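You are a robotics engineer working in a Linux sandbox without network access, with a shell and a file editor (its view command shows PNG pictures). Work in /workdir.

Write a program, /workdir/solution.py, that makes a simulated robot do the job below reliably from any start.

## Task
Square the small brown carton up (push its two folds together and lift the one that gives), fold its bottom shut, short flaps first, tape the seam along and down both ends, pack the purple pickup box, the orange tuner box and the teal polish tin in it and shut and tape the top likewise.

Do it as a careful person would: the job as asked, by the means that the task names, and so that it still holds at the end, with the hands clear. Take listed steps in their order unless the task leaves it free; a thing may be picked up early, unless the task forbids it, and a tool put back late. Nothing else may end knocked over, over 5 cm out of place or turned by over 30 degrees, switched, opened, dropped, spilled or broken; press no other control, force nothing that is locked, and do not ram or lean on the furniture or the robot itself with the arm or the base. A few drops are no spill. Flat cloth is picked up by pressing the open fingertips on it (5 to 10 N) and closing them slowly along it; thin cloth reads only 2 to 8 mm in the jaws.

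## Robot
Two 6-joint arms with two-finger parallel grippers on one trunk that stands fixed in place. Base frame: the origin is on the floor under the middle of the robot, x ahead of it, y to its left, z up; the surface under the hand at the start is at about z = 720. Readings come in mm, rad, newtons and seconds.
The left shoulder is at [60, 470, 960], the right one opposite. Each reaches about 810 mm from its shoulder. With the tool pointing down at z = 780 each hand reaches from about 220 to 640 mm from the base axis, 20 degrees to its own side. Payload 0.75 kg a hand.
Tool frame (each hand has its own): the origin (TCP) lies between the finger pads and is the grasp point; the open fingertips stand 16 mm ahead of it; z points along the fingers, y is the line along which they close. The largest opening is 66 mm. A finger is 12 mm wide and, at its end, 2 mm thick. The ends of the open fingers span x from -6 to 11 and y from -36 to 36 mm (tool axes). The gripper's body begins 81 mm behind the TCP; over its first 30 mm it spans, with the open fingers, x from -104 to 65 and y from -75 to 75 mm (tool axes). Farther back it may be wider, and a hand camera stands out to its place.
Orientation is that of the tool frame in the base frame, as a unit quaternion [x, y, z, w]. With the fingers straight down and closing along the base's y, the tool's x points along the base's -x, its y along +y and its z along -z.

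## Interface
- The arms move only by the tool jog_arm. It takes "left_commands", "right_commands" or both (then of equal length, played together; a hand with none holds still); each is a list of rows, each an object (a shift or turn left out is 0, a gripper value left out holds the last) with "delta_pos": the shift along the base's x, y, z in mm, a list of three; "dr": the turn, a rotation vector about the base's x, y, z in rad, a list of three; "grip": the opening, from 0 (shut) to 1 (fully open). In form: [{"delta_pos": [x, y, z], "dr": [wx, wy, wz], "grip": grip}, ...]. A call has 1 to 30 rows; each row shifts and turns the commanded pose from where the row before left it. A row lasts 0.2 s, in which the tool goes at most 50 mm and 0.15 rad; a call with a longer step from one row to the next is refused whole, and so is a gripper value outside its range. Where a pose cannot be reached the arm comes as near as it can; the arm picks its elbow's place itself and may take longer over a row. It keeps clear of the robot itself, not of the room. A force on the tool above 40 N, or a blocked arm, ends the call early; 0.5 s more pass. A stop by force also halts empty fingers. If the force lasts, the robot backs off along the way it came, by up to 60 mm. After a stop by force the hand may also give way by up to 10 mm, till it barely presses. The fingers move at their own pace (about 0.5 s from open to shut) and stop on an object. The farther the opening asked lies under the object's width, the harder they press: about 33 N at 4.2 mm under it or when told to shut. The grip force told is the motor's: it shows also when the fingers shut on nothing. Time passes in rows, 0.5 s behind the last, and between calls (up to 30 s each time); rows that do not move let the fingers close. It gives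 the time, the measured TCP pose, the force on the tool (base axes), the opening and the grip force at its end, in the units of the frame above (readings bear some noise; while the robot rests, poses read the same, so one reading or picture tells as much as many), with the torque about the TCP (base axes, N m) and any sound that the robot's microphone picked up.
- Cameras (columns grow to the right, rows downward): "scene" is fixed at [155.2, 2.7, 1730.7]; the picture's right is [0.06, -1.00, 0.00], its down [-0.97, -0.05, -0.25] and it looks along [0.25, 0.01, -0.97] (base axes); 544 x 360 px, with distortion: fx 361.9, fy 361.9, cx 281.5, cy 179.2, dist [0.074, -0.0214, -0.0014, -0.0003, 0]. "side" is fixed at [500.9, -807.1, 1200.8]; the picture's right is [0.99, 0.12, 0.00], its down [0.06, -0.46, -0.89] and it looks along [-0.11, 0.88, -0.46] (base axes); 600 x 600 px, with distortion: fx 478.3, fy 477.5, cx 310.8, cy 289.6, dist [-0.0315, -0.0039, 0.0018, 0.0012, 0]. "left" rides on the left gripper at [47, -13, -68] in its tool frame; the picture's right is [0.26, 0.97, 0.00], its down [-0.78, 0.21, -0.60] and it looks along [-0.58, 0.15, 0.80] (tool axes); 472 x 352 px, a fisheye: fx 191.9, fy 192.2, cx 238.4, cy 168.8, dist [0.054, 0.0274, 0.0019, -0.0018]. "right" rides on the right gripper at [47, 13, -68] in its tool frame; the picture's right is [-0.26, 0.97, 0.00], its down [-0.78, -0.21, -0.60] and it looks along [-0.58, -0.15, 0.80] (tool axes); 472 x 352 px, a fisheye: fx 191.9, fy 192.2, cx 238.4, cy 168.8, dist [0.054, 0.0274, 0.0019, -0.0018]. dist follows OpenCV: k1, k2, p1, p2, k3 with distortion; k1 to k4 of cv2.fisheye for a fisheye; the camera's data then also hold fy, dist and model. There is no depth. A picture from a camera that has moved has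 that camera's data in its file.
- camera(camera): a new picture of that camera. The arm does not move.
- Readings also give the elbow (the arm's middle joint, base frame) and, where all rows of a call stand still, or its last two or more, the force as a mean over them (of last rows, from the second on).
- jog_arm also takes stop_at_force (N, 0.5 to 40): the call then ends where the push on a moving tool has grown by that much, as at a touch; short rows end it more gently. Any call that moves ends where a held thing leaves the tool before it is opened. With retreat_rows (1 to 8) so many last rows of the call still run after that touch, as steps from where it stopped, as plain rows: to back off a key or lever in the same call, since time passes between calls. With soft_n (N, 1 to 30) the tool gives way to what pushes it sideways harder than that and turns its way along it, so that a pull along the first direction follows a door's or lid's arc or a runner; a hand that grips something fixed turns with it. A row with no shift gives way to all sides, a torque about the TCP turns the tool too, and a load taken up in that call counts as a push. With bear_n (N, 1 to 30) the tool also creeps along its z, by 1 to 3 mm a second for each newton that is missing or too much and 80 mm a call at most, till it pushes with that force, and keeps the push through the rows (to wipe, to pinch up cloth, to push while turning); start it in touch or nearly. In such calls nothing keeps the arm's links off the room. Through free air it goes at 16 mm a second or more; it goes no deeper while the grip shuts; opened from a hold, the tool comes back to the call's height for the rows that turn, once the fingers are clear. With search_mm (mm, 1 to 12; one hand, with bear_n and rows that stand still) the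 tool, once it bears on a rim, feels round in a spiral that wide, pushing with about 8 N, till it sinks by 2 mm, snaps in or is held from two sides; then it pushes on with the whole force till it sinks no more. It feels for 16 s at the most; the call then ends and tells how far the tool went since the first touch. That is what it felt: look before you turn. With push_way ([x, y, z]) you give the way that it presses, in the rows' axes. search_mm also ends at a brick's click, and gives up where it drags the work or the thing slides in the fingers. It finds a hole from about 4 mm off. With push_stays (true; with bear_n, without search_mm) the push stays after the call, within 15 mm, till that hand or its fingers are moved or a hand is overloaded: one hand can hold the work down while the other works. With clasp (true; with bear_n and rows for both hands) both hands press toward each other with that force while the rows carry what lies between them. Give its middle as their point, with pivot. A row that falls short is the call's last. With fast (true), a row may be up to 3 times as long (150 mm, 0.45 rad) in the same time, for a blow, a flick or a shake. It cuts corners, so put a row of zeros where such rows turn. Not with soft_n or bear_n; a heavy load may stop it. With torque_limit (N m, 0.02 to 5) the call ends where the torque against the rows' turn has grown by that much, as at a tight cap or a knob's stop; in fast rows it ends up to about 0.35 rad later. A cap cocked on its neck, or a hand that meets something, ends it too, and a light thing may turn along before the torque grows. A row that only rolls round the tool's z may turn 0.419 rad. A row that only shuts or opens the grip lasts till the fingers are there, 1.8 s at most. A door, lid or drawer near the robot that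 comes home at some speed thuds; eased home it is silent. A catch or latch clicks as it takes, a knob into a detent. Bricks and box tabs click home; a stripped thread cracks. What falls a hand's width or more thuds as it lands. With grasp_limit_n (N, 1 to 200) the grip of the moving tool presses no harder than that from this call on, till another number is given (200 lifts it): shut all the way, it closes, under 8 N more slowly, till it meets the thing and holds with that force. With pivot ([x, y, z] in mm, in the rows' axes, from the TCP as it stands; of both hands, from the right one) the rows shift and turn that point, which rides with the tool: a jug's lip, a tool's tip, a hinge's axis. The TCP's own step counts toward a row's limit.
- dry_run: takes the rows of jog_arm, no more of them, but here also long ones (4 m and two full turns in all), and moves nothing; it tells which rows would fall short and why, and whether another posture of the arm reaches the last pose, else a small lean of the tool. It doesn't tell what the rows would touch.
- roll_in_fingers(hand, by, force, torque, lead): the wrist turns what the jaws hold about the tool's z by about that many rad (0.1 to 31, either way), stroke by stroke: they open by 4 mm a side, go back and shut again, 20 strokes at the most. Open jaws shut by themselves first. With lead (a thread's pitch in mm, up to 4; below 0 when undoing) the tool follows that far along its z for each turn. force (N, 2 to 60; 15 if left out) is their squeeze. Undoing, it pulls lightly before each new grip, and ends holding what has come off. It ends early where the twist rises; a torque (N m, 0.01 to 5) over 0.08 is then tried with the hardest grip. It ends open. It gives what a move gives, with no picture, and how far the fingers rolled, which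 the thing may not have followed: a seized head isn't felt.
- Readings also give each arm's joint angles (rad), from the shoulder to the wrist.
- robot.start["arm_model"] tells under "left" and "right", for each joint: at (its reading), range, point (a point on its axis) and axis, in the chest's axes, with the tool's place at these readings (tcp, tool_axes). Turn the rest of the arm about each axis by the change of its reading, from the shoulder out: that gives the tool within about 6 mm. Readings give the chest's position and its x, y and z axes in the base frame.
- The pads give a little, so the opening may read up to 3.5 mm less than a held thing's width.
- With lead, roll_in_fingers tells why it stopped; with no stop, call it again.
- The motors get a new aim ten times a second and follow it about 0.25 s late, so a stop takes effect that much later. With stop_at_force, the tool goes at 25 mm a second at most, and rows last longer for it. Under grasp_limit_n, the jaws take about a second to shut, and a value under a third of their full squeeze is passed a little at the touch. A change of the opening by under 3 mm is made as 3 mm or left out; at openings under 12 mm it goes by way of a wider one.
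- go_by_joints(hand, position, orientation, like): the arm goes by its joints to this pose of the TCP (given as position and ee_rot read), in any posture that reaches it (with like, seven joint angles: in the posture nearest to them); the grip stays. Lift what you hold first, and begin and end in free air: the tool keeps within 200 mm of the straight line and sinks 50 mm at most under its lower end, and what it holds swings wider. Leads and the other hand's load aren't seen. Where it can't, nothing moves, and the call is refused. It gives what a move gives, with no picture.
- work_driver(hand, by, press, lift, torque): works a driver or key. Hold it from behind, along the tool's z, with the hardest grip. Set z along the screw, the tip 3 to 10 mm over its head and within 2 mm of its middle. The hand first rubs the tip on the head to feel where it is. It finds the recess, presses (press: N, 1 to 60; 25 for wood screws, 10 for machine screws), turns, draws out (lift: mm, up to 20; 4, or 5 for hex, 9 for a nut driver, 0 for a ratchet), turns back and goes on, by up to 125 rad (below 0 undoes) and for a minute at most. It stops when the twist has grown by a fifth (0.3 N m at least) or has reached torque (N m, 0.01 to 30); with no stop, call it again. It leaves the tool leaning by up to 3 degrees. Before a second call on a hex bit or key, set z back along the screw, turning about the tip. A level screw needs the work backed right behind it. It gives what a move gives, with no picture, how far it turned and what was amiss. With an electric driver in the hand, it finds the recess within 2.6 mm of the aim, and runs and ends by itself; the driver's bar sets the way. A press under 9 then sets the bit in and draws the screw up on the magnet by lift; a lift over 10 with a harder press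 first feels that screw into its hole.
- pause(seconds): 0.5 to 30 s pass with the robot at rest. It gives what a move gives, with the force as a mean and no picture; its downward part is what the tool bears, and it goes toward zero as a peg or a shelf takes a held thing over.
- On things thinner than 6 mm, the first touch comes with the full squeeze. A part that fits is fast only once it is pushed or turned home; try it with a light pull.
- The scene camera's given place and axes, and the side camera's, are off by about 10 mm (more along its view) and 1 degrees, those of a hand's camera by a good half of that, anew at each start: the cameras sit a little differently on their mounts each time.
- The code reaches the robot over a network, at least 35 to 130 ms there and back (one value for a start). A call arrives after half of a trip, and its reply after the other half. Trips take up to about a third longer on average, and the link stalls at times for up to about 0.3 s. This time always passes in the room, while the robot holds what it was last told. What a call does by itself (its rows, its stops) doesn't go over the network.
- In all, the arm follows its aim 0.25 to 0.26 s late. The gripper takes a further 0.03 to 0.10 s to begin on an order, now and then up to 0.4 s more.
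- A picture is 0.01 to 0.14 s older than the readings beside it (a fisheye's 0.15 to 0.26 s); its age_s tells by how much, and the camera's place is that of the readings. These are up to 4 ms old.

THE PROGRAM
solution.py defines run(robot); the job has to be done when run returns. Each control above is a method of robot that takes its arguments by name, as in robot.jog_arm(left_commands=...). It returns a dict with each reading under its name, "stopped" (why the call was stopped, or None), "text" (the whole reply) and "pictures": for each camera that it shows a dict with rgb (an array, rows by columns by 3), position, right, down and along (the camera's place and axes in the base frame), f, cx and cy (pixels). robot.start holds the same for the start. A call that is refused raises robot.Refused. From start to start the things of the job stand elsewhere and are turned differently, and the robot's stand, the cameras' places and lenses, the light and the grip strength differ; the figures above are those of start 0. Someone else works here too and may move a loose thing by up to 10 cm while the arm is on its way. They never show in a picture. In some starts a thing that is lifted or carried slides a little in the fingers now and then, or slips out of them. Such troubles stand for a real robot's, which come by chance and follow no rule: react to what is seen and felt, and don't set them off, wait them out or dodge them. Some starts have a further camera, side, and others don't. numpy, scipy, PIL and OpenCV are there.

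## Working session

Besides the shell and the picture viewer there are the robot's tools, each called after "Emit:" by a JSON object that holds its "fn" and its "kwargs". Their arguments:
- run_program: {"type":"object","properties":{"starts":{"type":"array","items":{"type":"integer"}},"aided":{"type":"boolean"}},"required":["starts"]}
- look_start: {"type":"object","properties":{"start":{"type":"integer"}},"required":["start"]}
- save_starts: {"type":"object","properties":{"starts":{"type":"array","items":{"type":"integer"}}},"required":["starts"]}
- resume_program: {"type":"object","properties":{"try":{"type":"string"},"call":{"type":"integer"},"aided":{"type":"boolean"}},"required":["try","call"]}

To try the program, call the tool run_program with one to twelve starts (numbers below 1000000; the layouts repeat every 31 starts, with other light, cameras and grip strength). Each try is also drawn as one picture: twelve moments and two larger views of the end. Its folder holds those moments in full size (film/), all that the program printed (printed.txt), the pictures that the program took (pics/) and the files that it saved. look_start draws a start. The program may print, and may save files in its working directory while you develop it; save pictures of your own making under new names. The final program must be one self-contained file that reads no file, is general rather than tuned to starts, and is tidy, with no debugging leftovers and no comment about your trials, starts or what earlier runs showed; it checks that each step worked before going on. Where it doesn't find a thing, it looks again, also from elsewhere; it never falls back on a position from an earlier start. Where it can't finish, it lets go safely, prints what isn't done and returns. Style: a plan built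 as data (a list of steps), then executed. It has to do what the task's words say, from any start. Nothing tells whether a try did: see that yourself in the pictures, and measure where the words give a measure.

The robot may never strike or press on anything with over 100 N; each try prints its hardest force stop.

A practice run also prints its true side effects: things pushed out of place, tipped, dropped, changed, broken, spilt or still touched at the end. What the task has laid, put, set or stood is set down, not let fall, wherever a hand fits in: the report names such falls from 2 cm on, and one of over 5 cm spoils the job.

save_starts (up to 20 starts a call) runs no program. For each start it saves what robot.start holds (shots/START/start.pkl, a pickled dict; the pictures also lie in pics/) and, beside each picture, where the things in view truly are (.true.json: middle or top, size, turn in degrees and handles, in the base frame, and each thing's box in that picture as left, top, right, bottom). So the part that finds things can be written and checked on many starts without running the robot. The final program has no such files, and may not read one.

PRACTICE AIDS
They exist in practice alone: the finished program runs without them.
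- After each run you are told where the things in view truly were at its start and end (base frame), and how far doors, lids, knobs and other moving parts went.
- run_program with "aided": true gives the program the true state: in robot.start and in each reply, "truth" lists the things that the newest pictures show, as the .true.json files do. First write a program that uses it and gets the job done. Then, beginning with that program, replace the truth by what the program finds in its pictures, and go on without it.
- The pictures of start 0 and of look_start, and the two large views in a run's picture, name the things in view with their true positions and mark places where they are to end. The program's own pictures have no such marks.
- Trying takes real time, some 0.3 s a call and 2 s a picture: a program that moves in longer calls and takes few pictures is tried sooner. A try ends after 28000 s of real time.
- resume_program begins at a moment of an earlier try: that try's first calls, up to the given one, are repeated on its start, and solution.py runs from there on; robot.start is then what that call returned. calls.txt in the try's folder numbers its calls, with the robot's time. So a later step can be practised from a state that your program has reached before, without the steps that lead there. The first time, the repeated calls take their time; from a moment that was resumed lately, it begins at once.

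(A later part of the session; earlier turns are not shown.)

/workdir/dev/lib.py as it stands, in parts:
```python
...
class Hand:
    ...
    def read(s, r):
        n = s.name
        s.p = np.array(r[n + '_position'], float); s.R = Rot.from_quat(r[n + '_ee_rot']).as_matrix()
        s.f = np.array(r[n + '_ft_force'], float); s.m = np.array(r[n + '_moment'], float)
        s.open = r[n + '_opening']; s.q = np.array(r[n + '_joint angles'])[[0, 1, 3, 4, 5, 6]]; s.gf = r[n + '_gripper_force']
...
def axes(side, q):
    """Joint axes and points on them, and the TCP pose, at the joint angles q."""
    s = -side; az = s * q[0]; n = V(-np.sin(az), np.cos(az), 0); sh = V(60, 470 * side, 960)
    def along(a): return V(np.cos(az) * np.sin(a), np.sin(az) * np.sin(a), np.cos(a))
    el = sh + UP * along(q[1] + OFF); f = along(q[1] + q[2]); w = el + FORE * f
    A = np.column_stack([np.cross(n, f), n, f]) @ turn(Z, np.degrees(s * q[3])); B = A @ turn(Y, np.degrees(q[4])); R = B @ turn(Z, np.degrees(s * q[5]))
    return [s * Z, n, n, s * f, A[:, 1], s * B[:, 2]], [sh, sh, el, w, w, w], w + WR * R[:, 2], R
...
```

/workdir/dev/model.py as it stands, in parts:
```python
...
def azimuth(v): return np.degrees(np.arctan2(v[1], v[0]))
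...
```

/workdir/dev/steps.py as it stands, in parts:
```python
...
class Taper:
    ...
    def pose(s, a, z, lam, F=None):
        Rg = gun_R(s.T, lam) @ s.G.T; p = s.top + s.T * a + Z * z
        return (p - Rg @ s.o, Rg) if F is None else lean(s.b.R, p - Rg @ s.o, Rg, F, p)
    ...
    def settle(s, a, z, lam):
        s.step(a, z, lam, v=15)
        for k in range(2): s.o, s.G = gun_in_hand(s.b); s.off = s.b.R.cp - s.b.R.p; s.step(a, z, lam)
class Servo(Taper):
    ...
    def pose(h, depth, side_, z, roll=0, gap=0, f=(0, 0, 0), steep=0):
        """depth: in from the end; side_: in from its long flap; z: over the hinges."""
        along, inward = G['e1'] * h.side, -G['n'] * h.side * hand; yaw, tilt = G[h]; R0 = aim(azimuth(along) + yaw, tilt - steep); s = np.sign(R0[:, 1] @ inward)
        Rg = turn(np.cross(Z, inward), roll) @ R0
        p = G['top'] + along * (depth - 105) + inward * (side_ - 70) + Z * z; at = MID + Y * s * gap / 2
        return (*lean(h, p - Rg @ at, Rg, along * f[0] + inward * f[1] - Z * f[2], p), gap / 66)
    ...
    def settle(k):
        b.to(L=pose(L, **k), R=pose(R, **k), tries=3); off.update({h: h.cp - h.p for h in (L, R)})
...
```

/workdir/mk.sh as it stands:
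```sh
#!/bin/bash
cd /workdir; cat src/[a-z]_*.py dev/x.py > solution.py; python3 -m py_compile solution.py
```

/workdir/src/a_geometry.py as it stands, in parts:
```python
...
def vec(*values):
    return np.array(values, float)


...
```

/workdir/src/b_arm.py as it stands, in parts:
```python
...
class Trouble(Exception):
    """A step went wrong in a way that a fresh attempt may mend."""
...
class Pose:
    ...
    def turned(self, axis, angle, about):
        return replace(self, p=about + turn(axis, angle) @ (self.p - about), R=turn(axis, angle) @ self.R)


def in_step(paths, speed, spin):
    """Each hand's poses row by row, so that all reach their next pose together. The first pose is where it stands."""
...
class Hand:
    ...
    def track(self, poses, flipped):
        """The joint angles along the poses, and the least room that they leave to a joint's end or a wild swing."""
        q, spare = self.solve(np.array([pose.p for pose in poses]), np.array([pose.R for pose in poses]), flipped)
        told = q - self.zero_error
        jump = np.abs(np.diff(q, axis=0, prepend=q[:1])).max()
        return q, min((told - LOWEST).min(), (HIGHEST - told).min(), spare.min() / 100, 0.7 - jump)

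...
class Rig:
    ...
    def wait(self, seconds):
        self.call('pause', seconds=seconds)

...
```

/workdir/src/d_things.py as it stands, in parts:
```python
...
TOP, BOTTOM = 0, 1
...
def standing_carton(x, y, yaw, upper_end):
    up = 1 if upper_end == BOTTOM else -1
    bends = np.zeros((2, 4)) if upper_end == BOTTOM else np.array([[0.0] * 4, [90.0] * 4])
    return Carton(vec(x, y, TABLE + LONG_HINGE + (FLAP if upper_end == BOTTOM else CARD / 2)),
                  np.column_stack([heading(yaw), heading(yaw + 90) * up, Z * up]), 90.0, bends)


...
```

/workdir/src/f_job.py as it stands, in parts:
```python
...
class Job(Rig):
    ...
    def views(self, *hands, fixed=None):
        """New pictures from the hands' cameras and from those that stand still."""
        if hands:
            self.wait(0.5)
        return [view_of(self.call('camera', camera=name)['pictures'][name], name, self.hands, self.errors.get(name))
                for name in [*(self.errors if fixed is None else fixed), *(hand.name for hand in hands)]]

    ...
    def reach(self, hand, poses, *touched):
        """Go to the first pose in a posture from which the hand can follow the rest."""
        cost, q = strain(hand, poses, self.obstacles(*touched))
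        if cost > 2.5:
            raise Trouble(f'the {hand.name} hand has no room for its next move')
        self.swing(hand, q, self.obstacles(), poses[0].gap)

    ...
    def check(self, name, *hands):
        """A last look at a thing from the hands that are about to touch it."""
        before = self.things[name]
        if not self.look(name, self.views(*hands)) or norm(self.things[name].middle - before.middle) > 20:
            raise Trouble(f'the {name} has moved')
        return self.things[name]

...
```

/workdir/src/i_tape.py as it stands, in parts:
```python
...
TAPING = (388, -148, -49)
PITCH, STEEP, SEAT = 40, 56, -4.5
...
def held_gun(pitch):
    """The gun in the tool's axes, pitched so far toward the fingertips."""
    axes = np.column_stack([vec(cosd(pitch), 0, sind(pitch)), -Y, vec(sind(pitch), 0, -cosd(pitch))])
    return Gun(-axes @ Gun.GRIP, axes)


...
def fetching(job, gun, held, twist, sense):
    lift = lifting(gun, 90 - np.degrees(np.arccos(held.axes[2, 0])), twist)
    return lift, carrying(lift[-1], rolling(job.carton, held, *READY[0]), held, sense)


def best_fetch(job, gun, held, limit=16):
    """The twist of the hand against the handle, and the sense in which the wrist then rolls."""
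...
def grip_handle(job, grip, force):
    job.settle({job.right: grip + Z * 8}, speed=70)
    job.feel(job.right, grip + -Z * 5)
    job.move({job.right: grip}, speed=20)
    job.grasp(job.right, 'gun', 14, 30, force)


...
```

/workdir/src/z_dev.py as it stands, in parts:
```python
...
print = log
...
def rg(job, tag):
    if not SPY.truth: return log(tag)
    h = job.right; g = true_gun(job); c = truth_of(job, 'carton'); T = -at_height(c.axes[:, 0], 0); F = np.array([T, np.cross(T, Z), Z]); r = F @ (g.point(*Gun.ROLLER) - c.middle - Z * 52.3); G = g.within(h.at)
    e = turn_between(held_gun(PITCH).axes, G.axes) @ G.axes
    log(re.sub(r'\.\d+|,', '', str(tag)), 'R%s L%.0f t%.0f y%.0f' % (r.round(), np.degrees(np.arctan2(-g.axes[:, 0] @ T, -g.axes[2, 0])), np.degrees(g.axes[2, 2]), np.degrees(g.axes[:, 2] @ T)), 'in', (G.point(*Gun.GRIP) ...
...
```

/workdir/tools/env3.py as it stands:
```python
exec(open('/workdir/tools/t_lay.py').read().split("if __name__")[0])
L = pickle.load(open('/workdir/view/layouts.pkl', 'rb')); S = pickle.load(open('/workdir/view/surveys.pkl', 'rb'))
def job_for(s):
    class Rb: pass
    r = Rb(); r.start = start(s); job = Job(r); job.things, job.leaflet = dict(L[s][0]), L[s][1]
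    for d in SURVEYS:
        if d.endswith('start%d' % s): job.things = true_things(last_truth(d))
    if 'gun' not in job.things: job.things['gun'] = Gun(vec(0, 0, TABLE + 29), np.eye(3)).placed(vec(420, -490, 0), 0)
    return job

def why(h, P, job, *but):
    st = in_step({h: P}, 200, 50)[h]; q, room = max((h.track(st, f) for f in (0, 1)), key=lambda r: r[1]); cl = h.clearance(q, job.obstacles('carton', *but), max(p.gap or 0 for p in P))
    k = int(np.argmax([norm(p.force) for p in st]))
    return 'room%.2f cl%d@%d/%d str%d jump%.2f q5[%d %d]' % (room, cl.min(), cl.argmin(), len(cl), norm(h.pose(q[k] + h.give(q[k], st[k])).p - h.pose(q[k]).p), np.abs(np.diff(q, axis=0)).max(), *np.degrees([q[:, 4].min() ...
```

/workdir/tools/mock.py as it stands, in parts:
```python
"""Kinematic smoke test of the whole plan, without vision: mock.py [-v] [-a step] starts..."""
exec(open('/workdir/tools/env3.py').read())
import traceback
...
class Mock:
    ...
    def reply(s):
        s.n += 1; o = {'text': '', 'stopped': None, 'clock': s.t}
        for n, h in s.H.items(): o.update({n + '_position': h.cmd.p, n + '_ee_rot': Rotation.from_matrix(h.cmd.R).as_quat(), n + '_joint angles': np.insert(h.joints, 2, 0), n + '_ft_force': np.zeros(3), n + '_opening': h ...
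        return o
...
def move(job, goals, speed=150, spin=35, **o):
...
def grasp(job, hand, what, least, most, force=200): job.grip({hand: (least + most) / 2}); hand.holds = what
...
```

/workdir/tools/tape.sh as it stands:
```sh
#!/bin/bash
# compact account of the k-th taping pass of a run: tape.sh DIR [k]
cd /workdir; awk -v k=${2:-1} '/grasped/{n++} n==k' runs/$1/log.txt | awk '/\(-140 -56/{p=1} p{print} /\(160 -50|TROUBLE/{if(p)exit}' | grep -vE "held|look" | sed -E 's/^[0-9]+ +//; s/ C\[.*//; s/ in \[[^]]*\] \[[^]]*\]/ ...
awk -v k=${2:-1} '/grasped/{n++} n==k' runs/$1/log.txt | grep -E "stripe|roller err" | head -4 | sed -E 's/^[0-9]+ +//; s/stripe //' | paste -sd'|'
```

View /workdir/view/m.png

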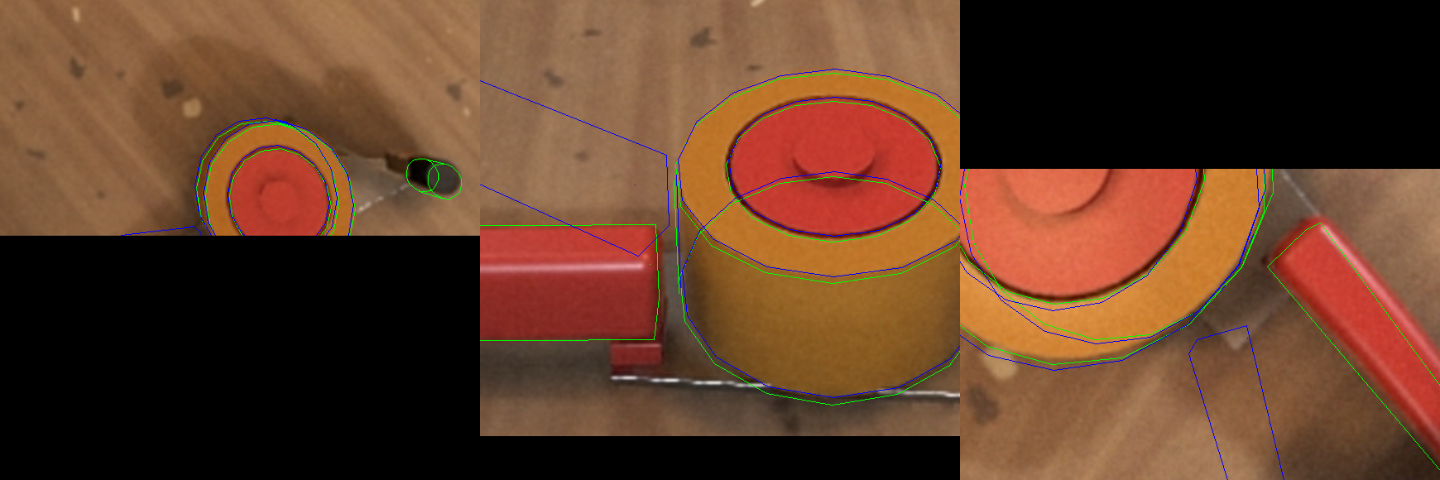

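```bash
cd /workdir; grep -n "^def locate" -A32 src/c_vision.py; grep -n "^def slab" -A10 src/*.py | cut -d- -f3- ; grep -n "def colours" -A16 src/c_vision.py; grep -n "^def sample" -A6 src/c_vision.py;  grep -n "^class Tin" -A18 src/d_things.py
```

```text
237:def locate(view, paint, z, around, radius, yaws, cell=3.0):
238-    """For each yaw: how well and where, at the height z, the patches of colour stand out from what is round them."""
239-    reach = np.arange(-70, 71) * cell
240-    u, v = np.meshgrid(reach, reach)
241-    half = int(max(np.hypot(u, v)[shape(u, v) < 15].max() for _, shape in paint) / cell) + 1
242-    u, v = np.meshgrid(*[np.arange(-half, half + 1) * cell] * 2)
243-    x, y = np.meshgrid(*[np.arange(-int(radius / cell) - half, int(radius / cell) + half + 1) * cell] * 2)
244-    pixels = view.camera.pixel(at_height(around, z) + x[..., None] * X + y[..., None] * Y)
245-    colours, usable = view.colours(), sample(view.usable, pixels)
246-    maps = {name: (sample(colours[name].astype(np.float32), pixels) - 0.15) * usable for name, _ in paint}
247-    peaks = []
248-    for yaw in yaws:
249-        score = 0
250-        for name, shape in paint:
251-            d = shape(u * cosd(yaw) + v * sind(yaw), v * cosd(yaw) - u * sind(yaw))
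252-            inside, ring = d < 0, (d > 2) & (d < 15)
253-            kernel = (inside / inside.sum() - ring / ring.sum()) / len(paint)
254-            score = score + cv2.matchTemplate(maps[name], kernel.astype(np.float32), cv2.TM_CCORR)
255-        row, column = np.unravel_index(score.argmax(), score.shape)
256-        peaks.append((score[row, column], yaw, at_height(around, z) + vec(x[0, column + half], y[row + half, 0], 0)))
257-    return peaks
src/c_vision.py:228:def slab(a, b, length, width):
    """The distance from a rectangle in a thing's top, below zero inside it."""
    return lambda u, v: np.maximum(np.abs(u - a) - length / 2, np.abs(v - b) - width / 2)


def disc(a, b, radius):
    return lambda u, v: np.hypot(u - a, v - b) - radius


def locate(view, paint, z, around, radius, yaws, cell=3.0):
    """For each yaw: how well and where, at the height z, the patches of colour stand out from what is round them."""
92:    def colours(self):
93-        """How much each pixel is of each named colour, from 0 to 1, judged against the table's own colour."""
94-        x, y = np.meshgrid(np.arange(220, 590, 8.0), np.arange(-600, 380, 8.0))
95-        pixels = self.camera.pixel(np.dstack([x, y, np.full_like(x, TABLE)]))
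96-        planes = np.dstack([self.tone, self.redness, self.yellowness])
97-        seen = sample(planes, pixels)[sample(self.usable, pixels) > 0.99]
98-        tone, redness, yellowness = np.median(seen if len(seen) > 50 else planes[self.usable > 0], axis=0)
99-        r, y = (self.redness - redness) / (redness + yellowness), (self.yellowness - yellowness) / (redness + yellowness)
100-        hue = np.degrees(np.arctan2(self.yellowness, self.redness) - np.arctan2(yellowness, redness))
101-        maps = {'card': above(hue, 3.8, 4) * above(r + y, -0.45, 0.2) * above(-hue, -25, 5),
102-                'purple': above(-y, 0.65, 0.3) * above(r, -0.45, 0.2),
103-                'orange': above(r + y, 0.55, 0.4) * above(y, 0.2, 0.2),
104-                'red': above(r, 0.55, 0.3) * above(-y, -0.3, 0.3),
105-                'white': above(-r - y, 0.35, 0.2) * above(self.tone - tone, 0.4, 0.2),
106-                'grey': above(-r - y, 0.25, 0.3)}
107-        return {**maps, 'any': np.max(list(maps.values()), axis=0)}
108-
56:def sample(image, pixels):
57-    """The image's values at pixel positions of any shape; zero outside it."""
58-    flat = np.clip(pixels, -1e4, 1e4).astype(np.float32).reshape(-1, 2)
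59-    padded = np.resize(flat, (-(-len(flat) // 1024), 1024, 2))
60-    values = cv2.remap(image, padded, None, cv2.INTER_LINEAR).reshape(-1, *image.shape[2:])
61-    return values[:len(flat)].reshape(pixels.shape[:-1] + image.shape[2:])
62-
77:class Tin(Block):
78-    def rivals(self):
79-        return [self.moved([x, y, 0]) for x, y in product((0, -12, 12), repeat=2)]
80-
81-    def paint(self):
82-        return [('grey', disc(0, 0, self.size[0] / 2))]
83-
84-    def outline(self, eye):
85-        outline = Outline.of_drum(self.middle, self.axes, self.size[0] / 2, self.size[2], eye)
86-        lid = [self.point(21 * cosd(angle), 21 * sind(angle), self.size[2] / 2) for angle in range(0, 361, 24)]
87-        outline.edges = np.concatenate([outline.edges, list(zip(lid, lid[1:]))])
88-        return outline
89-
90-
91-@dataclass
92-class Gun(Thing):
93-    """The tape gun. Its first axis runs from the handle to the roller, its third along the roller."""
94-    size, weight = vec(307, 125, 58), 4.5
95-    ROLL, HANDLE, ROLLER, GRIP = vec(38.4, 8.4, 0), vec(-84, -18, 0), vec(142.5, -51, 0), vec(-46, -18, -8)
```

```bash
cd /workdir; awk '/== 1/{p=1} p' runs/080_start35/log.txt | cut -c1-150 | head -24; echo; awk '/== 1/{p=1} p' runs/080_start37/log.txt | grep -B8 -m1 TROUBLE | cut -c1-170;  awk '/== 5/{p=1} p' runs/080_start37/log.txt | grep -vE "^[0-9]+ \(|heard" | cut -c1-170 | tail -22
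```

```text
48 == 1 square the carton up t103
48  best [415 -82.5 -92.5] 2.8 now 5.5
52  look carton m0.65 n186 err [0 0 0] th0 C[442 -62 726] d-77 th2
60 slid to [415 -82 726] -92 l e[-2 -2 0] f[-4 4 12] r e[-2 -2 0] f[6 4 3] C[418 -84 726] d-91 th2
66  look carton m0.68 n213 err [1 0 0] th0 C[416 -86 726] d-92 th2
73  look carton m0.63 n316 err [1 0 0] th0 C[416 -86 726] d-92 th2
81 down [0 0 1] [0 0 7.8] l e[0 0 0] f[0 0 0] o40 r e[1 4 -2] f[3 0 2] o40 C[416 -86 726] d-92 th2
82 ramp l e[-3 -2 0] f[0 -2 16] o40 r e[-1 1 -5] f[-2 -2 1] o40 C[416 -81 727] d-92 tip2 th2
83 ramp l e[-4 -4 0] f[-1 2 7] o40 r e[-2 10 0] f[2 1 -1] o40 C[416 -79 727] d-93 th2
84 ramp l e[-16 -18 2] f[-1 2 -1] o40 r e[-9 23 1] f[-2 -2 1] o40 C[414 -93 726] d-91 th2
84 square the carton up: the left fingers have slipped over the fold
84 TROUBLE [('square_up', 1504)] 
89  l e[-16 -18 2] f[-2 2 -1] o40 r e[-9 23 1] f[-2 -1 2] o40 C[414 -94 726] d-92 th2
96  look carton m0.71 n213 err [1 0 0] th0 C[415 -96 726] d-95 th2
96  best [415 -82.5 -92.5] 2.8 now 4.9
99  look carton m0.68 n180 err [1 0 0] th0 C[415 -96 726] d-95 th2
107 slid to [419 -50 726] -94 r e[-4 3 -1] f[6 2 9] C[419 -50 726] d-95 th2
112  look carton m0.66 n204 err [1 0 0] th0 C[419 -49 726] d-95 th2
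119  look carton m0.59 n335 err [1 0 0] th0 C[419 -49 726] d-95 th2
129 down [0 0 6.5] [0 0 -1.7] l e[-1 0 0] f[0 1 0] o40 r e[1 0 -1] f[4 1 -1] o40 C[419 -49 726] d-95 th2
130 ramp l e[-2 1 1] f[1 0 19] o40 r e[4 -11 -2] f[-11 -13 17] o39 C[419 -49 726] d-95 th2
131 ramp l e[-2 1 1] f[-2 5 15] o41 r e[-4 8 -2] f[3 1 -2] o40 C[419 -42 726] d-94 th2
132 ramp l e[-6 -8 2] f[-1 5 2] o40 r e[0 7 2] f[-3 -9 2] o40 C[417 -37 726] d-95 th2
133 ramp l e[-5 -8 2] f[-2 13 6] o40 r e[5 2 1] f[-5 -23 9] o40 C[418 -36 726] d-95 th2

116 down [0 0 2.7] [0 0 -0.6] l e[0 0 0] f[0 0 0] o40 r e[1 1 -2] f[4 0 1] o40 C[484 -86 726] d-77 th2
117 ramp l e[-4 1 0] f[4 -6 10] o40 r e[1 2 0] f[-2 -1 1] o40 C[481 -76 726] d-77 th2
118 ramp l e[-4 2 0] f[-1 4 4] o40 r e[1 3 0] f[0 -5 0] o40 C[480 -73 726] d-78 th2
119 ramp l e[-3 3 0] f[-4 12 2] o40 r e[2 1 -1] f[-1 -14 2] o40 C[481 -71 726] d-78 th2
120 ramp l e[-2 4 0] f[-5 17 1] o40 r e[3 1 0] f[3 -18 -1] o40 C[482 -70 727] d-78 th2
121 ramp l e[-2 5 0] f[-6 18 1] o40 r e[3 1 0] f[1 -20 -1] o40 C[482 -70 727] d-78 th2
122  ! stopped in row 3 (right hand): the arm was blocked (hand on something outside); the commanded pose is now the 
122 square the carton up: stopped in row 3 (right hand): the arm was blocked (hand on something outside); the commanded pose is now the measured one
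122 TROUBLE [('square_up', 1509), ('move', 358), ('send', 353)] 
443  l e[3 -6 5] f[1 -1 0] r e[1 0 1] f[-3 -2 -2] o14 C[562 -312 841] d3 th88 B[90 90 47 90]
449 over home R[-84 -105 22] L82 t56 y-8 in [7 5 38] [6 -37 1] e[0 1 1] f[-6 0 2] o14 C[559 -310] d3 [75 47]
451  ! stopped in row 8 (right hand): the force on the tool passed its limit at 48 N (the readings are from after the 
451 letting go: stopped in row 8 (right hand): the force on the tool passed its limit at 48 N (the readings are from after the stop); the commanded pose is now the measur
458  ! stopped in row 1 (right hand): the force on the tool passed its limit at 41 N (the readings are from after the 
458 letting go: stopped in row 1 (right hand): the force on the tool passed its limit at 41 N (the readings are from after the stop); the commanded pose is now the measur
464  ! stopped in row 1 (right hand): the force on the tool passed its limit at 43 N (the readings are from after the 
464 letting go: stopped in row 1 (right hand): the force on the tool passed its limit at 43 N (the readings are from after the stop); the commanded pose is now the measur
468  look carton m0.09 n189 err [-167 122 -48] th-2 [37 90 90 2] C[549 -266 841] d-2 th89 B[53 0 0 88]
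468  look carton m0.15 n255 err [-208 220 -85] th-3 [-49 -3 2 -91] C[549 -266 841] d-2 th89 B[53 0 0 88]
468  look carton m0.45 n354 err [-2 -1 1] th-2 [1 91 50 2] C[549 -266 841] d-2 th89 B[53 0 0 88]
468 tape the bottom: the left hand has no room for its next move
468 TROUBLE [('tape', 2052), ('bring', 1600), ('reach', 1248)] 
473  l e[11 -4 3] f[1 0 1] r e[-1 1 3] f[0 0 0] C[549 -266 841] d-2 th89 B[53 0 0 88]
476  ! right hand out of reach, approached as far as the arm can: row 29 (row 29: the arm is stretched; short by 19.0 mm and 0.035 rad)
476 letting go: a pose was out of reach
481  ! right hand out of reach, approached as far as the arm can: row 7 (row 7: joint 6 at its end (1 is at the shoulder); short by 8.0 mm and 0.035 rad)
481 letting go: a pose was out of reach
486 over home R[-109 -207 -146] L90 t57 y0 in [23 -43 -156] [5 -44 -8] e[0 0 0] f[-1 0 2] o66 C[549 -266] d-2 [53 47]
490 down R[-109 -207 -146] L90 t57 y0 in [125 -25 1] [4 -39 -9] e[-1 1 -2] f[2 0 1] o0 C[549 -266] d-2 [53 47]
494 FAILED Trouble('gave up') [] 
499  l e[9 -4 4] f[0 0 0] r e[1 3 10] f[0 -1 -1] C[549 -266 841] d-2 th89 B[53 0 0 88]
```

```bash
cd /workdir; grep -E "best|gauge" runs/080_start{35,37}/log.txt runs/079_start{35,37}/log.txt | cut -c6-150; tools/tape.sh 080_start37 | cut -c1-1200; awk '/== 5/{p=1} p' runs/080_start37/log.txt | awk '/160 -50/{p=1} p' | head -6 | cut -c1-170; grep -E "grasped|raised|ready" runs/080_start37/log.txt | cut -c1-150
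```

```text
080_start35/log.txt:48  gauge [-0.1 0.6 0] c[0 0 0] b[3 -1 -1] p[2 0 -1] o[3 -2 -1] t[2 1 0] g[-5 0 0]
080_start35/log.txt:48  best [415 -82.5 -92.5] 2.8 now 5.5
080_start35/log.txt:96  best [415 -82.5 -92.5] 2.8 now 4.9
080_start37/log.txt:50  gauge [7.4 6 0] c[0 0 0] b[-2 -2 0] p[-1 -1 2] o[-7 92 8] t[-2 -1 0] g[-3 1 1]
080_start37/log.txt:50  best [497.5 -95.6 -81.2] 2.0 now 106.3
080_start37/log.txt:134  best [497.5 -95.6 -81.2] 2.0 now 2.4
079_start35/log.txt:48  gauge [-0.1 0.6 0] c[0 0 0] b[3 -1 -1] p[2 0 -1] o[3 -2 -1] t[3 1 0] g[-5 0 0]
079_start35/log.txt:48  best [415 -82.5 -92.5] 2.8 now 5.5
079_start37/log.txt:50  gauge [7.6 6.1 0] c[0 0 0] b[-2 -1 0] p[-1 -1 2] o[-6 93 6] t[-2 -1 0] g[-2 1 1]
079_start37/log.txt:50  best [415 -91.2 -100] 2.0 now 106.4
-140 -56[-139 -5 -61]e[1 0 0]f-1,-3|-120 -56[-119 -1 -64]e[1 -2 -1]f-7,-3 o23|-120 -56[-119 -4 -64]e[4 0 1]f-11,-5 o25|rr|-120 -4[-119 -2 -14]e[7 3 0]f-8,-7 o25|-120 -4[-127 -15 -15]e[-1 0 -1]f0,-5|-120 26[-124 -20 15]e[1 1 -2]f-1,-5|-85 24[-91 -21 15]e[0 1 0]f0,-4|-85 11[-80 -25 13]e[-2 5 5]f-2,9|-60 11[-50 -21 12]e[3 1 4]f-1,4|snap|-12 11[-2 -21 13]e[3 1 4]f-1,3|-12 11[-2 -20 12]e[4 1 4]f1,4|40 11[41 -28 13]e[1 1 3]f-2,4|70 11[73 -39 13]e[5 -1 -1]f-2,3|88 11[88 -39 12]e[2 -2 -5]f-4,1|108 11[107 -38 12]e[1 -2 -6]f-5,0|120 13[119 -43 19]e[1 0 -4]f-6,-6|144 8[140 -39 17]e[-1 2 -1]f-6,-6|144 -16[141 -41 -6]e[0 1 -1]f2,-5|116 -16[126 -41 -18]e[8 -1 -7]f9,-4|120 -16[124 -39 -14]e[0 2 -1]f0,-5 o24|120 -16[122 -40 -12]e[-6 2 -1]f8,-4 o24|120 -16[124 -53 -6]e[-16 4 3]f8,-4 o26|120 -35[124 -56 -19]e[-21 2 9]f5,-1 o26|120 -62[126 -60 -46]e[-20 1 4]f11,-3 o26|120 -62[133 -26 -73]e[-2 -2 -2]f5,-5 o23|120 -16[134 -24 -25]e[1 1 0]f-5,-5 o23|120 -16[123 -17 -13]e[-2 1 2]f-1,-6 o24|120 -16[125 -25 -16]e[-11 3 3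]f6,-3 o27|120 -35[125 -26 -35]e[-15 2 5]f5,-2 o27|120 -62[127 -27 -60]e[-11 0 5]f12,-1 o27|120 -62[137 -37 -75]e[-4 -3 -2]f5,-4 o23|120 -16[138 -33 -27]e[0 1 1]f-4,-4 o23|120 -16[122 -34 -
look gun m0.74 n0 roller err [-5 1 1] [-2 0 1]
427 (160 -50 25) R[187 11 -59] L19 t3 y9 in [14 4 4] [1 7 -7] e[0 -2 1] f[-2 -3 -6] o23 C[397 -155] d-42 [53 90]
428 (160 60 20) R[183 13 51] L14 t3 y10 in [15 5 4] [1 7 -7] e[-2 0 0] f[-3 -5 -8] o23 C[397 -154] d-42 [53 90]
436 over home R[-76 -96 78] L106 t55 y16 in [14 1 8] [1 -62 -1] e[0 0 1] f[4 -1 14] o22 C[560 -315] d1 [90 49]
438  ! stopped in row 10 (right hand): the force on the tool passed its limit at 40 N (the readings are from after th 
438 tape the bottom: stopped in row 10 (right hand): the force on the tool passed its limit at 40 N (the readings are from after the stop); the commanded pose is now the 
438 TROUBLE [('tape', 2057), ('put_gun_back', 1896), ('move', 358), ('send', 353)] 
352 grasped -13 -1 R[-309 -66 -145] L90 t57 y0 in [2 2 1] [-3 -41 11] e[0 0 -1] f[1 1 0] o25 C[384 -142] d-50 [51 51]
355 raised R[-357 -83 -154] L28 t32 y-37 in [7 0 -1] [1 -2 -1] e[0 -1 0] f[-1 0 -5] o22 C[384 -142] d-50 [51 51]
358 ready R[-186 29 37] L-11 t-8 y4 in [11 -3 3] [2 10 0] e[1 -1 -3] f[-4 5 -2] o22 C[384 -142] d-50 [51 51]
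```

```bash
cd /workdir; awk '/look gun m0.74/{p=1} p' runs/080_start37/log.txt | grep -E "^[0-9]+ \(" | head -14 | sed -E 's/ C\[.*//' | cut -c1-130;  awk '/look gun m0.70 n0/{p=1} p' runs/080_start33/log.txt | grep -E "^[0-9]+ \(" | head -8 | sed -E 's/ C\[.*//' | cut -c1-130
```

```text
378 (-140 -56 -15) R[-139 -5 -61] L-17 t1 y0 in [11 -3 4] [-1 10 -1] e[1 0 0] f[-1 2 -3] o22
379 (-120 -56 -15 4 0 2) R[-119 -1 -64] L-17 t1 y4 in [12 -3 4] [0 9 3] e[1 -2 -1] f[-7 4 -3] o23
380 (-120 -56 -15 8 0 5) R[-119 -4 -64] L-16 t2 y2 in [12 -4 4] [-7 7 10] e[4 0 1] f[-11 5 -5] o25
381 (-120 -4 -15 8 0 9) R[-119 -2 -14] L-16 t2 y0 in [13 -4 4] [-9 6 11] e[7 3 0] f[-8 0 -7] o25
382 (-120 -4 -14 0 0 2) R[-127 -15 -15] L-14 t3 y-1 in [14 -3 6] [-1 8 1] e[-1 0 -1] f[0 1 -5] o22
383 (-120 26 -10 0 0 -4) R[-124 -20 15] L-11 t3 y-2 in [15 -3 5] [-2 8 0] e[1 1 -2] f[-1 0 -5] o22
385 (-85 24 -6 0 0 -5) R[-91 -21 15] L-6 t3 y-1 in [14 -1 6] [-1 8 0] e[0 1 0] f[0 2 -4] o22
386 (-85 11 -6 0 5 -5) R[-80 -25 13] L-11 t4 y-2 in [13 -2 5] [-3 5 -4] e[-2 5 5] f[-2 2 9] o22
387 (-60 11 0 1 5) R[-50 -21 12] L-5 t5 y1 in [13 0 5] [0 5 -4] e[3 1 4] f[-1 3 4] o22
388 (-12 11 0 1 5) R[-2 -21 13] L-5 t5 y1 in [12 0 4] [0 5 -4] e[3 1 4] f[-1 2 3] o22
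389 (-12 11 0 0 5) R[-2 -20 12] L-5 t5 y2 in [13 0 4] [1 5 -4] e[4 1 4] f[1 3 4] o22
398 (40 11 10 1 6) R[41 -28 13] L8 t9 y4 in [11 1 3] [2 2 -1] e[1 1 3] f[-2 -2 4] o22
399 (70 11 28 2 6) R[73 -39 13] L27 t11 y5 in [11 4 1] [-1 -2 0] e[5 -1 -1] f[-2 -2 3] o22
400 (88 11 45 1 6 2) R[88 -39 12] L44 t10 y10 in [11 5 -1] [-1 -3 0] e[2 -2 -5] f[-4 -3 1] o22
307 (-140 -56 -15) R[-138 1 -59] L-16 t2 y-1 in [10 -3 -3] [0 -5 -1] e[0 0 1] f[0 1 -3] o22
308 (-120 -56 -15 4 0 2) R[-120 8 -56] L-18 t1 y3 in [10 -3 -2] [-2 -5 3] e[-9 0 1] f[-7 3 -5] o22
309 (-120 -56 -15 8 0 5) R[-119 7 -58] L-17 t3 y3 in [11 -4 -3] [-6 -8 11] e[-4 2 3] f[-9 0 -2] o25
310 (-120 -4 -15 8 0 9) R[-119 5 -8] L-17 t3 y-1 in [11 -4 -2] [-9 -9 11] e[-1 1 1] f[-9 1 -7] o25
311 (-120 -4 -14 0 0 2) R[-121 16 -12] L-15 t-2 y0 in [14 -2 -1] [0 -1 0] e[0 1 1] f[-2 2 -4] o22
312 (-120 26 -10 0 0 -4) R[-120 10 17] L-11 t-2 y0 in [14 -1 -1] [1 -1 0] e[2 0 1] f[0 1 -6] o22
315 (-85 24 -6 0 0 -5) R[-89 6 14] L-6 t-2 y-1 in [14 -2 -1] [-1 -1 0] e[0 -1 0] f[-1 4 -3] o22
316 (-85 11 -6 0 5 -5) R[-86 8 12] L-8 t-1 y3 in [13 -1 -2] [2 -3 -1] e[0 5 9] f[-3 3 12] o22
```

```bash
cd /workdir; for R in runs/07[89]_* runs/080_*; do awk -v r=${R#runs/} '/grasped/{g=$3" "$4} /raised/{match($0,/\] \[[^]]*\] e/); a=substr($0,RSTART+2,RLENGTH-4)} / ready /{match($0,/in \[[^]]*\] \[[^]]*\]/); b=substr($0,RSTART+3,RLENGTH-3); printf "%s tw %s raised %s ready %s", r, g, a, b} /\(-120 2[46] -10/{match($0,/\] \[[^]]*\] e/); printf " wall %s", substr($0,RSTART+2,RLENGTH-4)} /\(-12 11 0 0 5/{match($0,/\] \[[^]]*\] e/); printf " mid %s", substr($0,RSTART+2,RLENGTH-4)} /\(108 11/{match($0,/\] \[[^]]*\] e/); printf " end %s", substr($0,RSTART+2,RLENGTH-4)} /\(160 -50|TROUBLE/{if(g)print ""; g=""}' $R/log.txt; done | grep tw | sed 's/_start/./'
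```

```text
078.36 tw 0 -1 raised [2 -5 0] ready [20 -1 0] [2 10 0] mid [-2 9 -2]
078.38 tw -4 -1 raised [0 -5 -1] ready [17 -6 3] [1 -4 0] mid [2 -3 -1]
078.40 tw 16 1 raised [-1 -5 0] ready [15 1 -5] [-2 -6 -1] mid [-1 -5 -2]
078.40 tw 0 1 raised [-1 -3 0] ready [11 1 -3] [-2 -4 -1] mid [1 -3 -3]
078.53 tw 0 1 raised [0 -2 -1] ready [5 -2 -6] [1 -3 -1] mid [-3 -3 -3]
079.33 tw 14 1 raised [0 -3 0] ready [9 -1 -4] [0 -4 -1] wall [-1 0 0] mid [1 -3 -2] end [-1 -4 3]
079.33 tw 0 1 raised [1 0 0] ready [9 0 2] [-1 2 -1] wall [-6 1 4] mid [-2 0 -2] end [-2 1 1]
079.34 tw 0 1 raised [0 -4 -1] ready [14 -2 -3] [0 -5 -1] wall [0 -2 1] mid [0 -4 0] end [-1 -5 1]
079.35 tw -6 -1 raised [-1 -3 0] ready [9 -3 -6] [-2 -3 -1] wall [0 0 1] mid [-6 -3 10] end [0 -2 5]
080.33 tw 15 1 raised [1 -5 0] ready [9 -1 -2] [-1 -5 -1] wall [1 -1 0] mid [1 -4 -1] end [-1 -5 3]
080.37 tw -13 -1 raised [1 -2 -1] ready [11 -3 3] [2 10 0] wall [-2 8 0] mid [1 5 -4] end [-1 -3 1]
080.41 tw -1 -1 raised [-8 0 -2] ready [15 1 4] [-5 4 -1] wall [-6 4 5] wall [-5 4 4] mid [-6 2 -4] end [-1 1 -1]
080.41 tw 3 -1 raised [-3 -3 -2] ready [17 -2 2] [1 7 -1] wall [-8 5 5] mid [-6 2 -2] end [-1 -2 0]
080.43 tw -4 -1 raised [2 -5 0] ready [19 -3 -1] [0 7 -1] wall [-1 12 1] mid [1 8 -1] end [0 6 3]
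```

```bash
cd /workdir; tools/tape.sh 080_start41 2 | cut -c1-1400; grep -A8 "(160 60" runs/080_start41/log.txt | tail -9 | cut -c1-150; awk '/^914 TROUBLE/{p=1} p' runs/080_start41/log.txt | cut -c1-140 | head -8
```

```text
-140 -56[-137 -1 -55]e[0 -1 -1]f-1,-3|r|-120 -56[-121 6 -59]e[-2 0 -3]f-7,-4|-120 -56[-121 6 -59]e[-4 2 -3]f-9,-3 o24|snap, rr|-120 -4[-119 6 -7]e[0 4 -3]f-9,-7 o25|-120 -4[-139 -4 -14]e[-2 3 -1]f-2,-6|-120 26[-137 -13 15]e[2 2 -3]f-1,-6|-85 24[-101 -14 18]e[2 0 -1]f-2,-3|-85 11[-89 -17 12]e[1 2 2]f-1,5|-60 11[-53 -21 13]e[6 -3 0]f-2,2|snap|-12 11[-9 -18 12]e[3 -2 0]f-1,2|-12 11[-11 -18 12]e[2 -2 0]f0,1|40 11[45 -18 12]e[3 -1 -2]f-2,1|70 11[81 -19 12]e[9 -1 -3]f-2,3|88 11[89 -19 12]e[3 -3 -5]f-3,1|108 11[130 -24 -11]e[14 -5 -21]f-4,-5|120 13[119 -20 19]e[0 2 -2]f-4,-4|144 8[141 -17 18]e[-1 3 1]f-5,-4|144 -16[137 -23 -13]e[-3 -2 -7]f7,-5|116 -16[121 -21 -17]e[4 -3 -7]f7,-5|120 -16[121 -17 -11]e[3 0 -3]f0,-4|120 -16[122 -19 -14]e[3 0 -6]f9,-4 o23|120 -16[122 -26 -11]e[0 0 -3]f9,-2 o25|120 -35[123 -39 -32]e[-10 -1 0]f5,-3 o26|120 -62[122 -41 -55]e[-11 -3 2]f11,-3 o26|120 -62[133 -42 -71]e[-3 -4 -6]f4,-6|120 -16[136 -39 -20]e[0 0 -1]f-4,-4|120 -16[122 -24 -8]e[2 0 -4]f0,-4|120 -16[124 -40 -8]e[-10 3 -1]f8,-3 o25|120 -35[123 -45 -23]e[-14 -2 3]f6,-1 o26|120 -62[124 -48 -45]e[-13 -3 5]f11,-3 o26|120 -62[137 -53 -69]e[-2 -2 -6]f4,-6|120 -16[139 -50 -20]e[1 1 -2]f-5,-3|120 -16[122 -58 -9]e[-3 -1 -6]f9,-6|120 -16[115 -71 9]e[-15 1 0]f5,-3 o23|120 -35[116 -78 7]e[-18 2 10]f7,1 o23|120 -62[119 -87 5]e[-27 -1 9]f8,-2 o20|120 -62[119 -88 8]e[-23 1 7]f10,-3 o20|120 -61[118 -88 8]e[-19 3 9]f1
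look gun m0.81 n0 roller err [1 0 0] [1 -1 1]
892 (160 60 20) R[173 -2 59] L18 t5 y6 in [15 -1 6] [0 1 -4] e[-2 0 -4] f[1 0 -6] o19 C[395 -154] d-47 [90 53]
900 over home R[-434 -155 -76] L35 t33 y-43 in [15 3 11] [1 3 -4] e[-1 1 0] f[3 -3 -5] o19 C[395 -154] d-47 [53 53]
904 down R[-398 -153 -85] L84 t57 y-7 in [16 6 10] [4 -35 1] e[0 2 0] f[2 -3 0] o19 C[395 -154] d-47 [53 53]
912  look gun m0.29 n250 err [2 12 -9]
914  look carton m0.53 n240 err [0 -2 1] th0 [3 1 1 -5] C[394 -153 772] d-49 th87 T[53 89 53 89]
914 tape the top: the tape does not hold the seam and both ends
914 TROUBLE [('tape', 2061)] [(533, 'purple pickup box'), (666, 'purple pickup box'), (666, 'orange tuner box'), (666, 'teal polish tin')]
919  l e[-1 0 -5] f[0 0 1] r e[-1 -2 0] f[0 -1 -1] C[394 -153 772] d-49 th87 T[53 89 53 89]
922  look carton m0.53 n239 err [0 -2 2] th0 [3 2 1 -5] C[394 -153 772] d-49 th87 T[53 89 53 89]
914 TROUBLE [('tape', 2061)] [(533, 'purple pickup box'), (666, 'purple pickup box'), (666, 'orange tuner box'), (666, 'teal polish tin')]
919  l e[-1 0 -5] f[0 0 1] r e[-1 -2 0] f[0 -1 -1] C[394 -153 772] d-49 th87 T[53 89 53 89]
922  look carton m0.53 n239 err [0 -2 2] th0 [3 2 1 -5] C[394 -153 772] d-49 th87 T[53 89 53 89]
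926  look gun m0.32 n254 err [-2 5 1]
932  look gun m0.29 n340 err [-5 -3 3]
932 tape the top: the gun has moved
932 TROUBLE [('tape', 2054), ('take_gun', 1871), ('check', 1292)] [(533, 'purple pickup box'), (666, 'purple pickup box'), (666, 'orange tun
937  l e[0 2 -9] f[-1 0 -1] r e[-6 1 -6] f[-1 -1 1] o52 C[395 -154 772] d-47 th87 T[53 89 53 89] B[0 0 90 0]
```

```bash
cd /workdir; tools/tape.sh 079_start33 2 | sed -E 's/e\[[^]]*\]f-?[0-9]+,-?[0-9]+//g' | cut -c1-1100; cat > /tmp/f.py <<'EOF'
exec(open('/workdir/tools/env3.py').read())
def carrying2(extra):
    def carrying(low, ready, held, sense):
        start = (low + Z * 80).turned(low.R @ held.axes[:, 1], extra, low.p + Z * 80)
        before, after = (azimuth(pose.R @ held.axes[:, 2]) for pose in (start, ready))
        whole, hub = (after - before) % 360 - 360 * (sense < 0), ready.p - vec(0, 70, 0)
        return [replace(start.turned(Z, whole * share, start.p), p=start.p + (hub - start.p) * (share, share, share ** 0.5)) for share in np.linspace(0, 1, 9)] + [ready]
    return carrying
for s in range(31):
    job = job_for(s); gun = job.things['gun']; job.things['carton'] = standing_carton(*TAPING, BOTTOM); held = held_gun(PITCH); o = []
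    for extra in (0, 12, 20):
        carrying = carrying2(extra); ch = best_fetch(job, gun, held); path = sum(fetching(job, gun, held, *ch), [])
        o.append('%3d %2d %.2f' % (*ch, job.right.track(in_step({job.right: path}, 200, 50)[job.right], False)[1]))
    print(s, gun.middle[:2].round(), '%.0f' % gun.yaw, '|', ' | '.join(o))
EOF
python3 /tmp/f.py
```

```text
-140 -56[-134 0 -59]|-120 -56[-120 7 -58] o23|-120 -56[-119 8 -60] o23|-120 -56[-119 5 -62] o24|rr|-120 -4[-119 10 -10] o25|-120 -4[-141 -2 -16]|-120 24[-139 -7 12]|-87 24[-105 -1 14]|r|-87 11[-93 -5 11]|r|-60 11[-59 -6 11]|rr|-12 11[-12 -5 12]|-12 11[-12 -5 12]|rr|40 11[43 -4 12]|rr|70 11[74 -5 11]|r|88 11[88 -1 10]|108 11[122 -2 0]|120 13[114 0 20]|138 8[128 2 18]|138 -12[130 0 -2]|snap|120 -12[79 8 18]|120 -12[54 17 40]|120 -35[56 18 16]|r|120 -62[36 14 15]|r|120 -62[30 12 13]|120 -61[18 8 14]|r|123 -60[10 -10 14]|snap|160 -50[163 0 -53]
look gun m0.66 n0 roller err [-3 4 1] [3 -1 1]|scene [74 83 77 75 73 73 71 72 70 68 68 69]|left [99 96 41 8 8 5 4 3 4 2 2 2]|right [82 82 82 82 82 82 82 83 83 84 84 84]
0 [ 378. -535.] -15 | -16 -1 0.02 | -16 -1 0.02 | -16 -1 0.02
1 [ 433. -490.] 9 |   2  1 0.07 |   2  1 0.06 |  16  1 0.03
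2 [ 489. -509.] -5 |  16  1 0.09 |  16  1 -0.18 |  16  1 -0.27
3 [ 358. -559.] 21 |   0  1 0.18 |   0  1 0.32 |   0  1 0.22
4 [ 420. -490.] 0 |  14  1 0.09 |  14  1 0.09 |  16  1 0.00
5 [ 376. -459.] -19 |  -2 -1 0.09 |  -2 -1 0.08 |  -4 -1 0.07
6 [ 420. -490.] 0 |  14  1 0.09 |  14  1 0.09 |  16  1 0.00
7 [ 389. -405.] -6 |  -4 -1 0.07 |  -4 -1 0.07 | -16 -1 0.07
8 [ 420. -490.] 0 |  14  1 0.09 |  14  1 0.09 |  16  1 0.00
9 [ 359. -492.] -5 |  16  1 0.04 |  16  1 0.04 |  16  1 0.04
10 [ 433. -453.] -25 |   0 -1 0.17 |   0 -1 0.09 | -14 -1 0.08
11 [ 382. -454.] 21 |   0  1 0.11 |   0  1 0.11 |   0  1 0.08
12 [ 353. -460.] -18 |  -4 -1 0.08 |  -4 -1 0.08 |  -4 -1 0.07
13 [ 420. -490.] 0 |  14  1 0.09 |  14  1 0.09 |  16  1 0.00
14 [ 420. -490.] 0 |  14  1 0.09 |  14  1 0.09 |  16  1 0.00
15 [ 420. -490.] 0 |  14  1 0.09 |  14  1 0.09 |  16  1 0.00
16 [ 394. -403.] 11 |  16  1 0.06 |  16  1 0.06 |  16  1 0.03
17 [ 375. -549.] 20 |   0  1 0.18 |   0  1 0.28 |   0  1 0.18
18 [ 447. -504.] -7 |  16  1 0.05 |  16  1 0.02 |  16  1 -0.15
19 [ 401. -400.] 0 | -10 -1 0.07 | -10 -1 0.07 | -16 -1 0.00
20 [ 420. -490.] 0 |  14  1 0.09 |  14  1 0.09 |  16  1 0.00
21 [ 505. -500.] -16 | -16 -1 0.02 | -16 -1 -0.20 | -16 -1 -0.33
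22 [ 420. -490.] 0 |  14  1 0.09 |  14  1 0.09 |  16  1 0.00
23 [ 371. -564.] 21 |   0  1 0.18 |   0  1 0.30 |   0  1 0.20
24 [ 388. -476.] -7 | -16 -1 0.05 | -16 -1 0.05 | -16 -1 0.02
25 [ 420. -490.] 0 |  14  1 0.09 |  14  1 0.09 |  16  1 0.00
26 [ 347. -520.] 7 |   0  1 0.09 |   0  1 0.09 |   0  1 0.08
27 [ 472. -511.] 15 |   0  1 0.17 |  14  1 0.09 |  16  1 -0.07
28 [ 420. -490.] 0 |  14  1 0.09 |  14  1 0.09 |  16  1 0.00
29 [ 420. -490.] 0 |  14  1 0.09 |  14  1 0.09 |  16  1 0.00
30 [ 367. -477.] 2 |  14  1 0.07 |  14  1 0.07 |  14  1 0.07
```

```bash
cd /workdir; cat > dev/x.py <<'EOF'
RESUME='080_start37'; LAST=6
def take_gun(job):
    hand, held, gun = job.right, held_gun(PITCH), job.things['gun']
    twist, sense = best_fetch(job, gun, held)
    job.reach(hand, sum(fetching(job, gun, held, twist, sense), []), 'gun')
    twist += gun.yaw - job.check('gun', hand).yaw
    (_, grip, *lift), carry = fetching(job, job.things['gun'], held, twist, sense)
    grip_handle(job, grip, 15)
    del job.things['gun']
    hand.held = held
    job.settle({hand: lift}, speed=60, spin=15)
    rg(job, 'raised')
    job.grasp(hand, 'gun', 14, 30)
    rg(job, 'tight %.0f' % job.reply['right_gripper_force'])
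    job.wait(8); rg(job, 'waited')
    for p in carry:
        job.move({hand: p}, spin=30)
        rg(job, 'leg %s' % np.degrees(hand.joints[3:]).round())
    job.views()
    raise Trouble('stop')
EOF
./mk.sh
```

```text
(no output)
```

Emit:
{"fn": "resume_program", "kwargs": {"try": "080_start37", "call": 320, "aided": true}}

```text
start 37: the program ran to its end; ended at 699 s after 51 calls; force stops 0; side effects: tape gun is still touched; picture: runs/081_start37/film.png
truly, at the start (base frame, mm): small brown carton middle [307.0, -4.0, 722.0], turned -53.0 degrees; purple pickup box middle [401.0, 432.0, 749.0], turned 6.0 degrees; small brown carton inside top [271.0, -31.0, 793.0], turned -53.0 degrees; orange tuner box middle [406.0, 337.0, 751.0], turned -1.0 degrees; teal polish tin middle [411.0, 242.0, 754.0], turned 3.0 degrees; small brown carton left wall middle [285.0, 24.0, 728.0], turned to 2.0 degrees (shut 90.0, open 0.0); small brown carton left top flap middle [351.0, 74.0, 728.0], turned to 0.0 degrees (shut 90.0, open 0.0); small brown carton front top flap middle [375.0, 48.0, 722.0], turned to 0.0 degrees (shut 90.0, open 0.0); order board middle [406.0, 337.0, 724.0], turned 3.0 degrees; small brown carton back wall middle [391.0, -115.0, 731.0], turned to 178.0 degrees (shut 90.0, open 0.0); small brown carton back top flap middle [460.0, -63.0, 731.0], turned to 0.0 degrees (shut 90.0, open 0.0); small brown carton left bottom flap middle [220.0, -26.0, 728.0], turned to 0.0 degrees (shut 90.0, open 0.0); small brown carton front bottom flap middle [238.0, -56.0, 722.0], turned to 0.0 degrees (shut 90.0, open 0.0); small brown carton right wall middle [412.0, -143.0, 724.0], turned to 2.0 degrees (shut 90.0, open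 0.0); small brown carton right top flap middle [478.0, -93.0, 724.0], turned to -0.0 degrees (shut 90.0, open 0.0); small brown carton back bottom flap middle [322.0, -168.0, 731.0], turned to 0.0 degrees (shut 90.0, open 0.0)
truly, at the end (base frame, mm): small brown carton middle [436.0, -104.0, 841.0], turned 130.0 degrees; purple pickup box middle [401.0, 432.0, 749.0], turned 6.0 degrees; small brown carton inside top [381.0, -150.0, 886.0], turned 130.0 degrees; orange tuner box middle [406.0, 337.0, 751.0], turned -1.0 degrees; teal polish tin middle [411.0, 242.0, 754.0], turned 3.0 degrees; red tape gun middle [556.0, -340.0, 1056.0], turned 87.0 degrees; small brown carton left bottom flap middle [426.0, -201.0, 889.0], turned to 88.6 degrees (shut 90.0, open 0.0); small brown carton left wall middle [448.0, -229.0, 841.0], turned to 87.2 degrees (shut 90.0, open 0.0); small brown carton front bottom flap middle [415.0, -121.0, 915.0], turned to 50.7 degrees (shut 90.0, open 0.0); small brown carton back bottom flap middle [343.0, -173.0, 915.0], turned to 50.7 degrees (shut 90.0, open 0.0); small brown carton back wall middle [322.0, -191.0, 841.0], turned to 92.8 degrees (shut 90.0, open 0.0); small brown carton left top flap middle [448.0, -229.0, 759.0], turned to -0.0 degrees (shut 90.0, open 0.0); small brown carton right bottom flap middle [332.0, -94.0, 889.0], turned to 88.6 degrees (shut 90.0, open 0.0); blue flannel middle [680.0, -501.0, 737.0], its own corners [[650.0, -428.0, 721.0], [606.0, -528.0, 722.0], [703.0, -597.0, 727.0], [754.0, -421.0, 723.0]], 30% lying open; order board middle [406.0, 337.0, 724.0], turned 3.0 degrees
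truly, parts that move: small brown carton left wall turns from 90 (shut) to 0 (open) degrees: 2 at the start, 2 to 135 on the way, 87.2 at the end; small brown carton left top flap turns from 90 (shut) to 0 (open) degrees: 0 at the start, 0 to 0.4 on the way, -0 at the end; small brown carton front top flap turns from 90 (shut) to 0 (open) degrees: 0 at the start, -1.5 to 2 on the way, 0.8 at the end; small brown carton back wall turns from 90 (shut) to 0 (open) degrees: 178 at the start, 45 to 178 on the way, 92.8 at the end; small brown carton back top flap turns from 90 (shut) to 0 (open) degrees: 0 at the start, -1 to 3 on the way, 0.2 at the end; small brown carton left bottom flap turns from 90 (shut) to 0 (open) degrees: 0 at the start, -3.8 to 124.1 on the way, 88.6 at the end; small brown carton front bottom flap turns from 90 (shut) to 0 (open) degrees: 0 at the start, -0.1 to 90.3 on the way, 50.7 at the end; small brown carton right wall turns from 90 (shut) to 0 (open) degrees: 2 at the start, 2 to 135 on the way, 87.2 at the end
```

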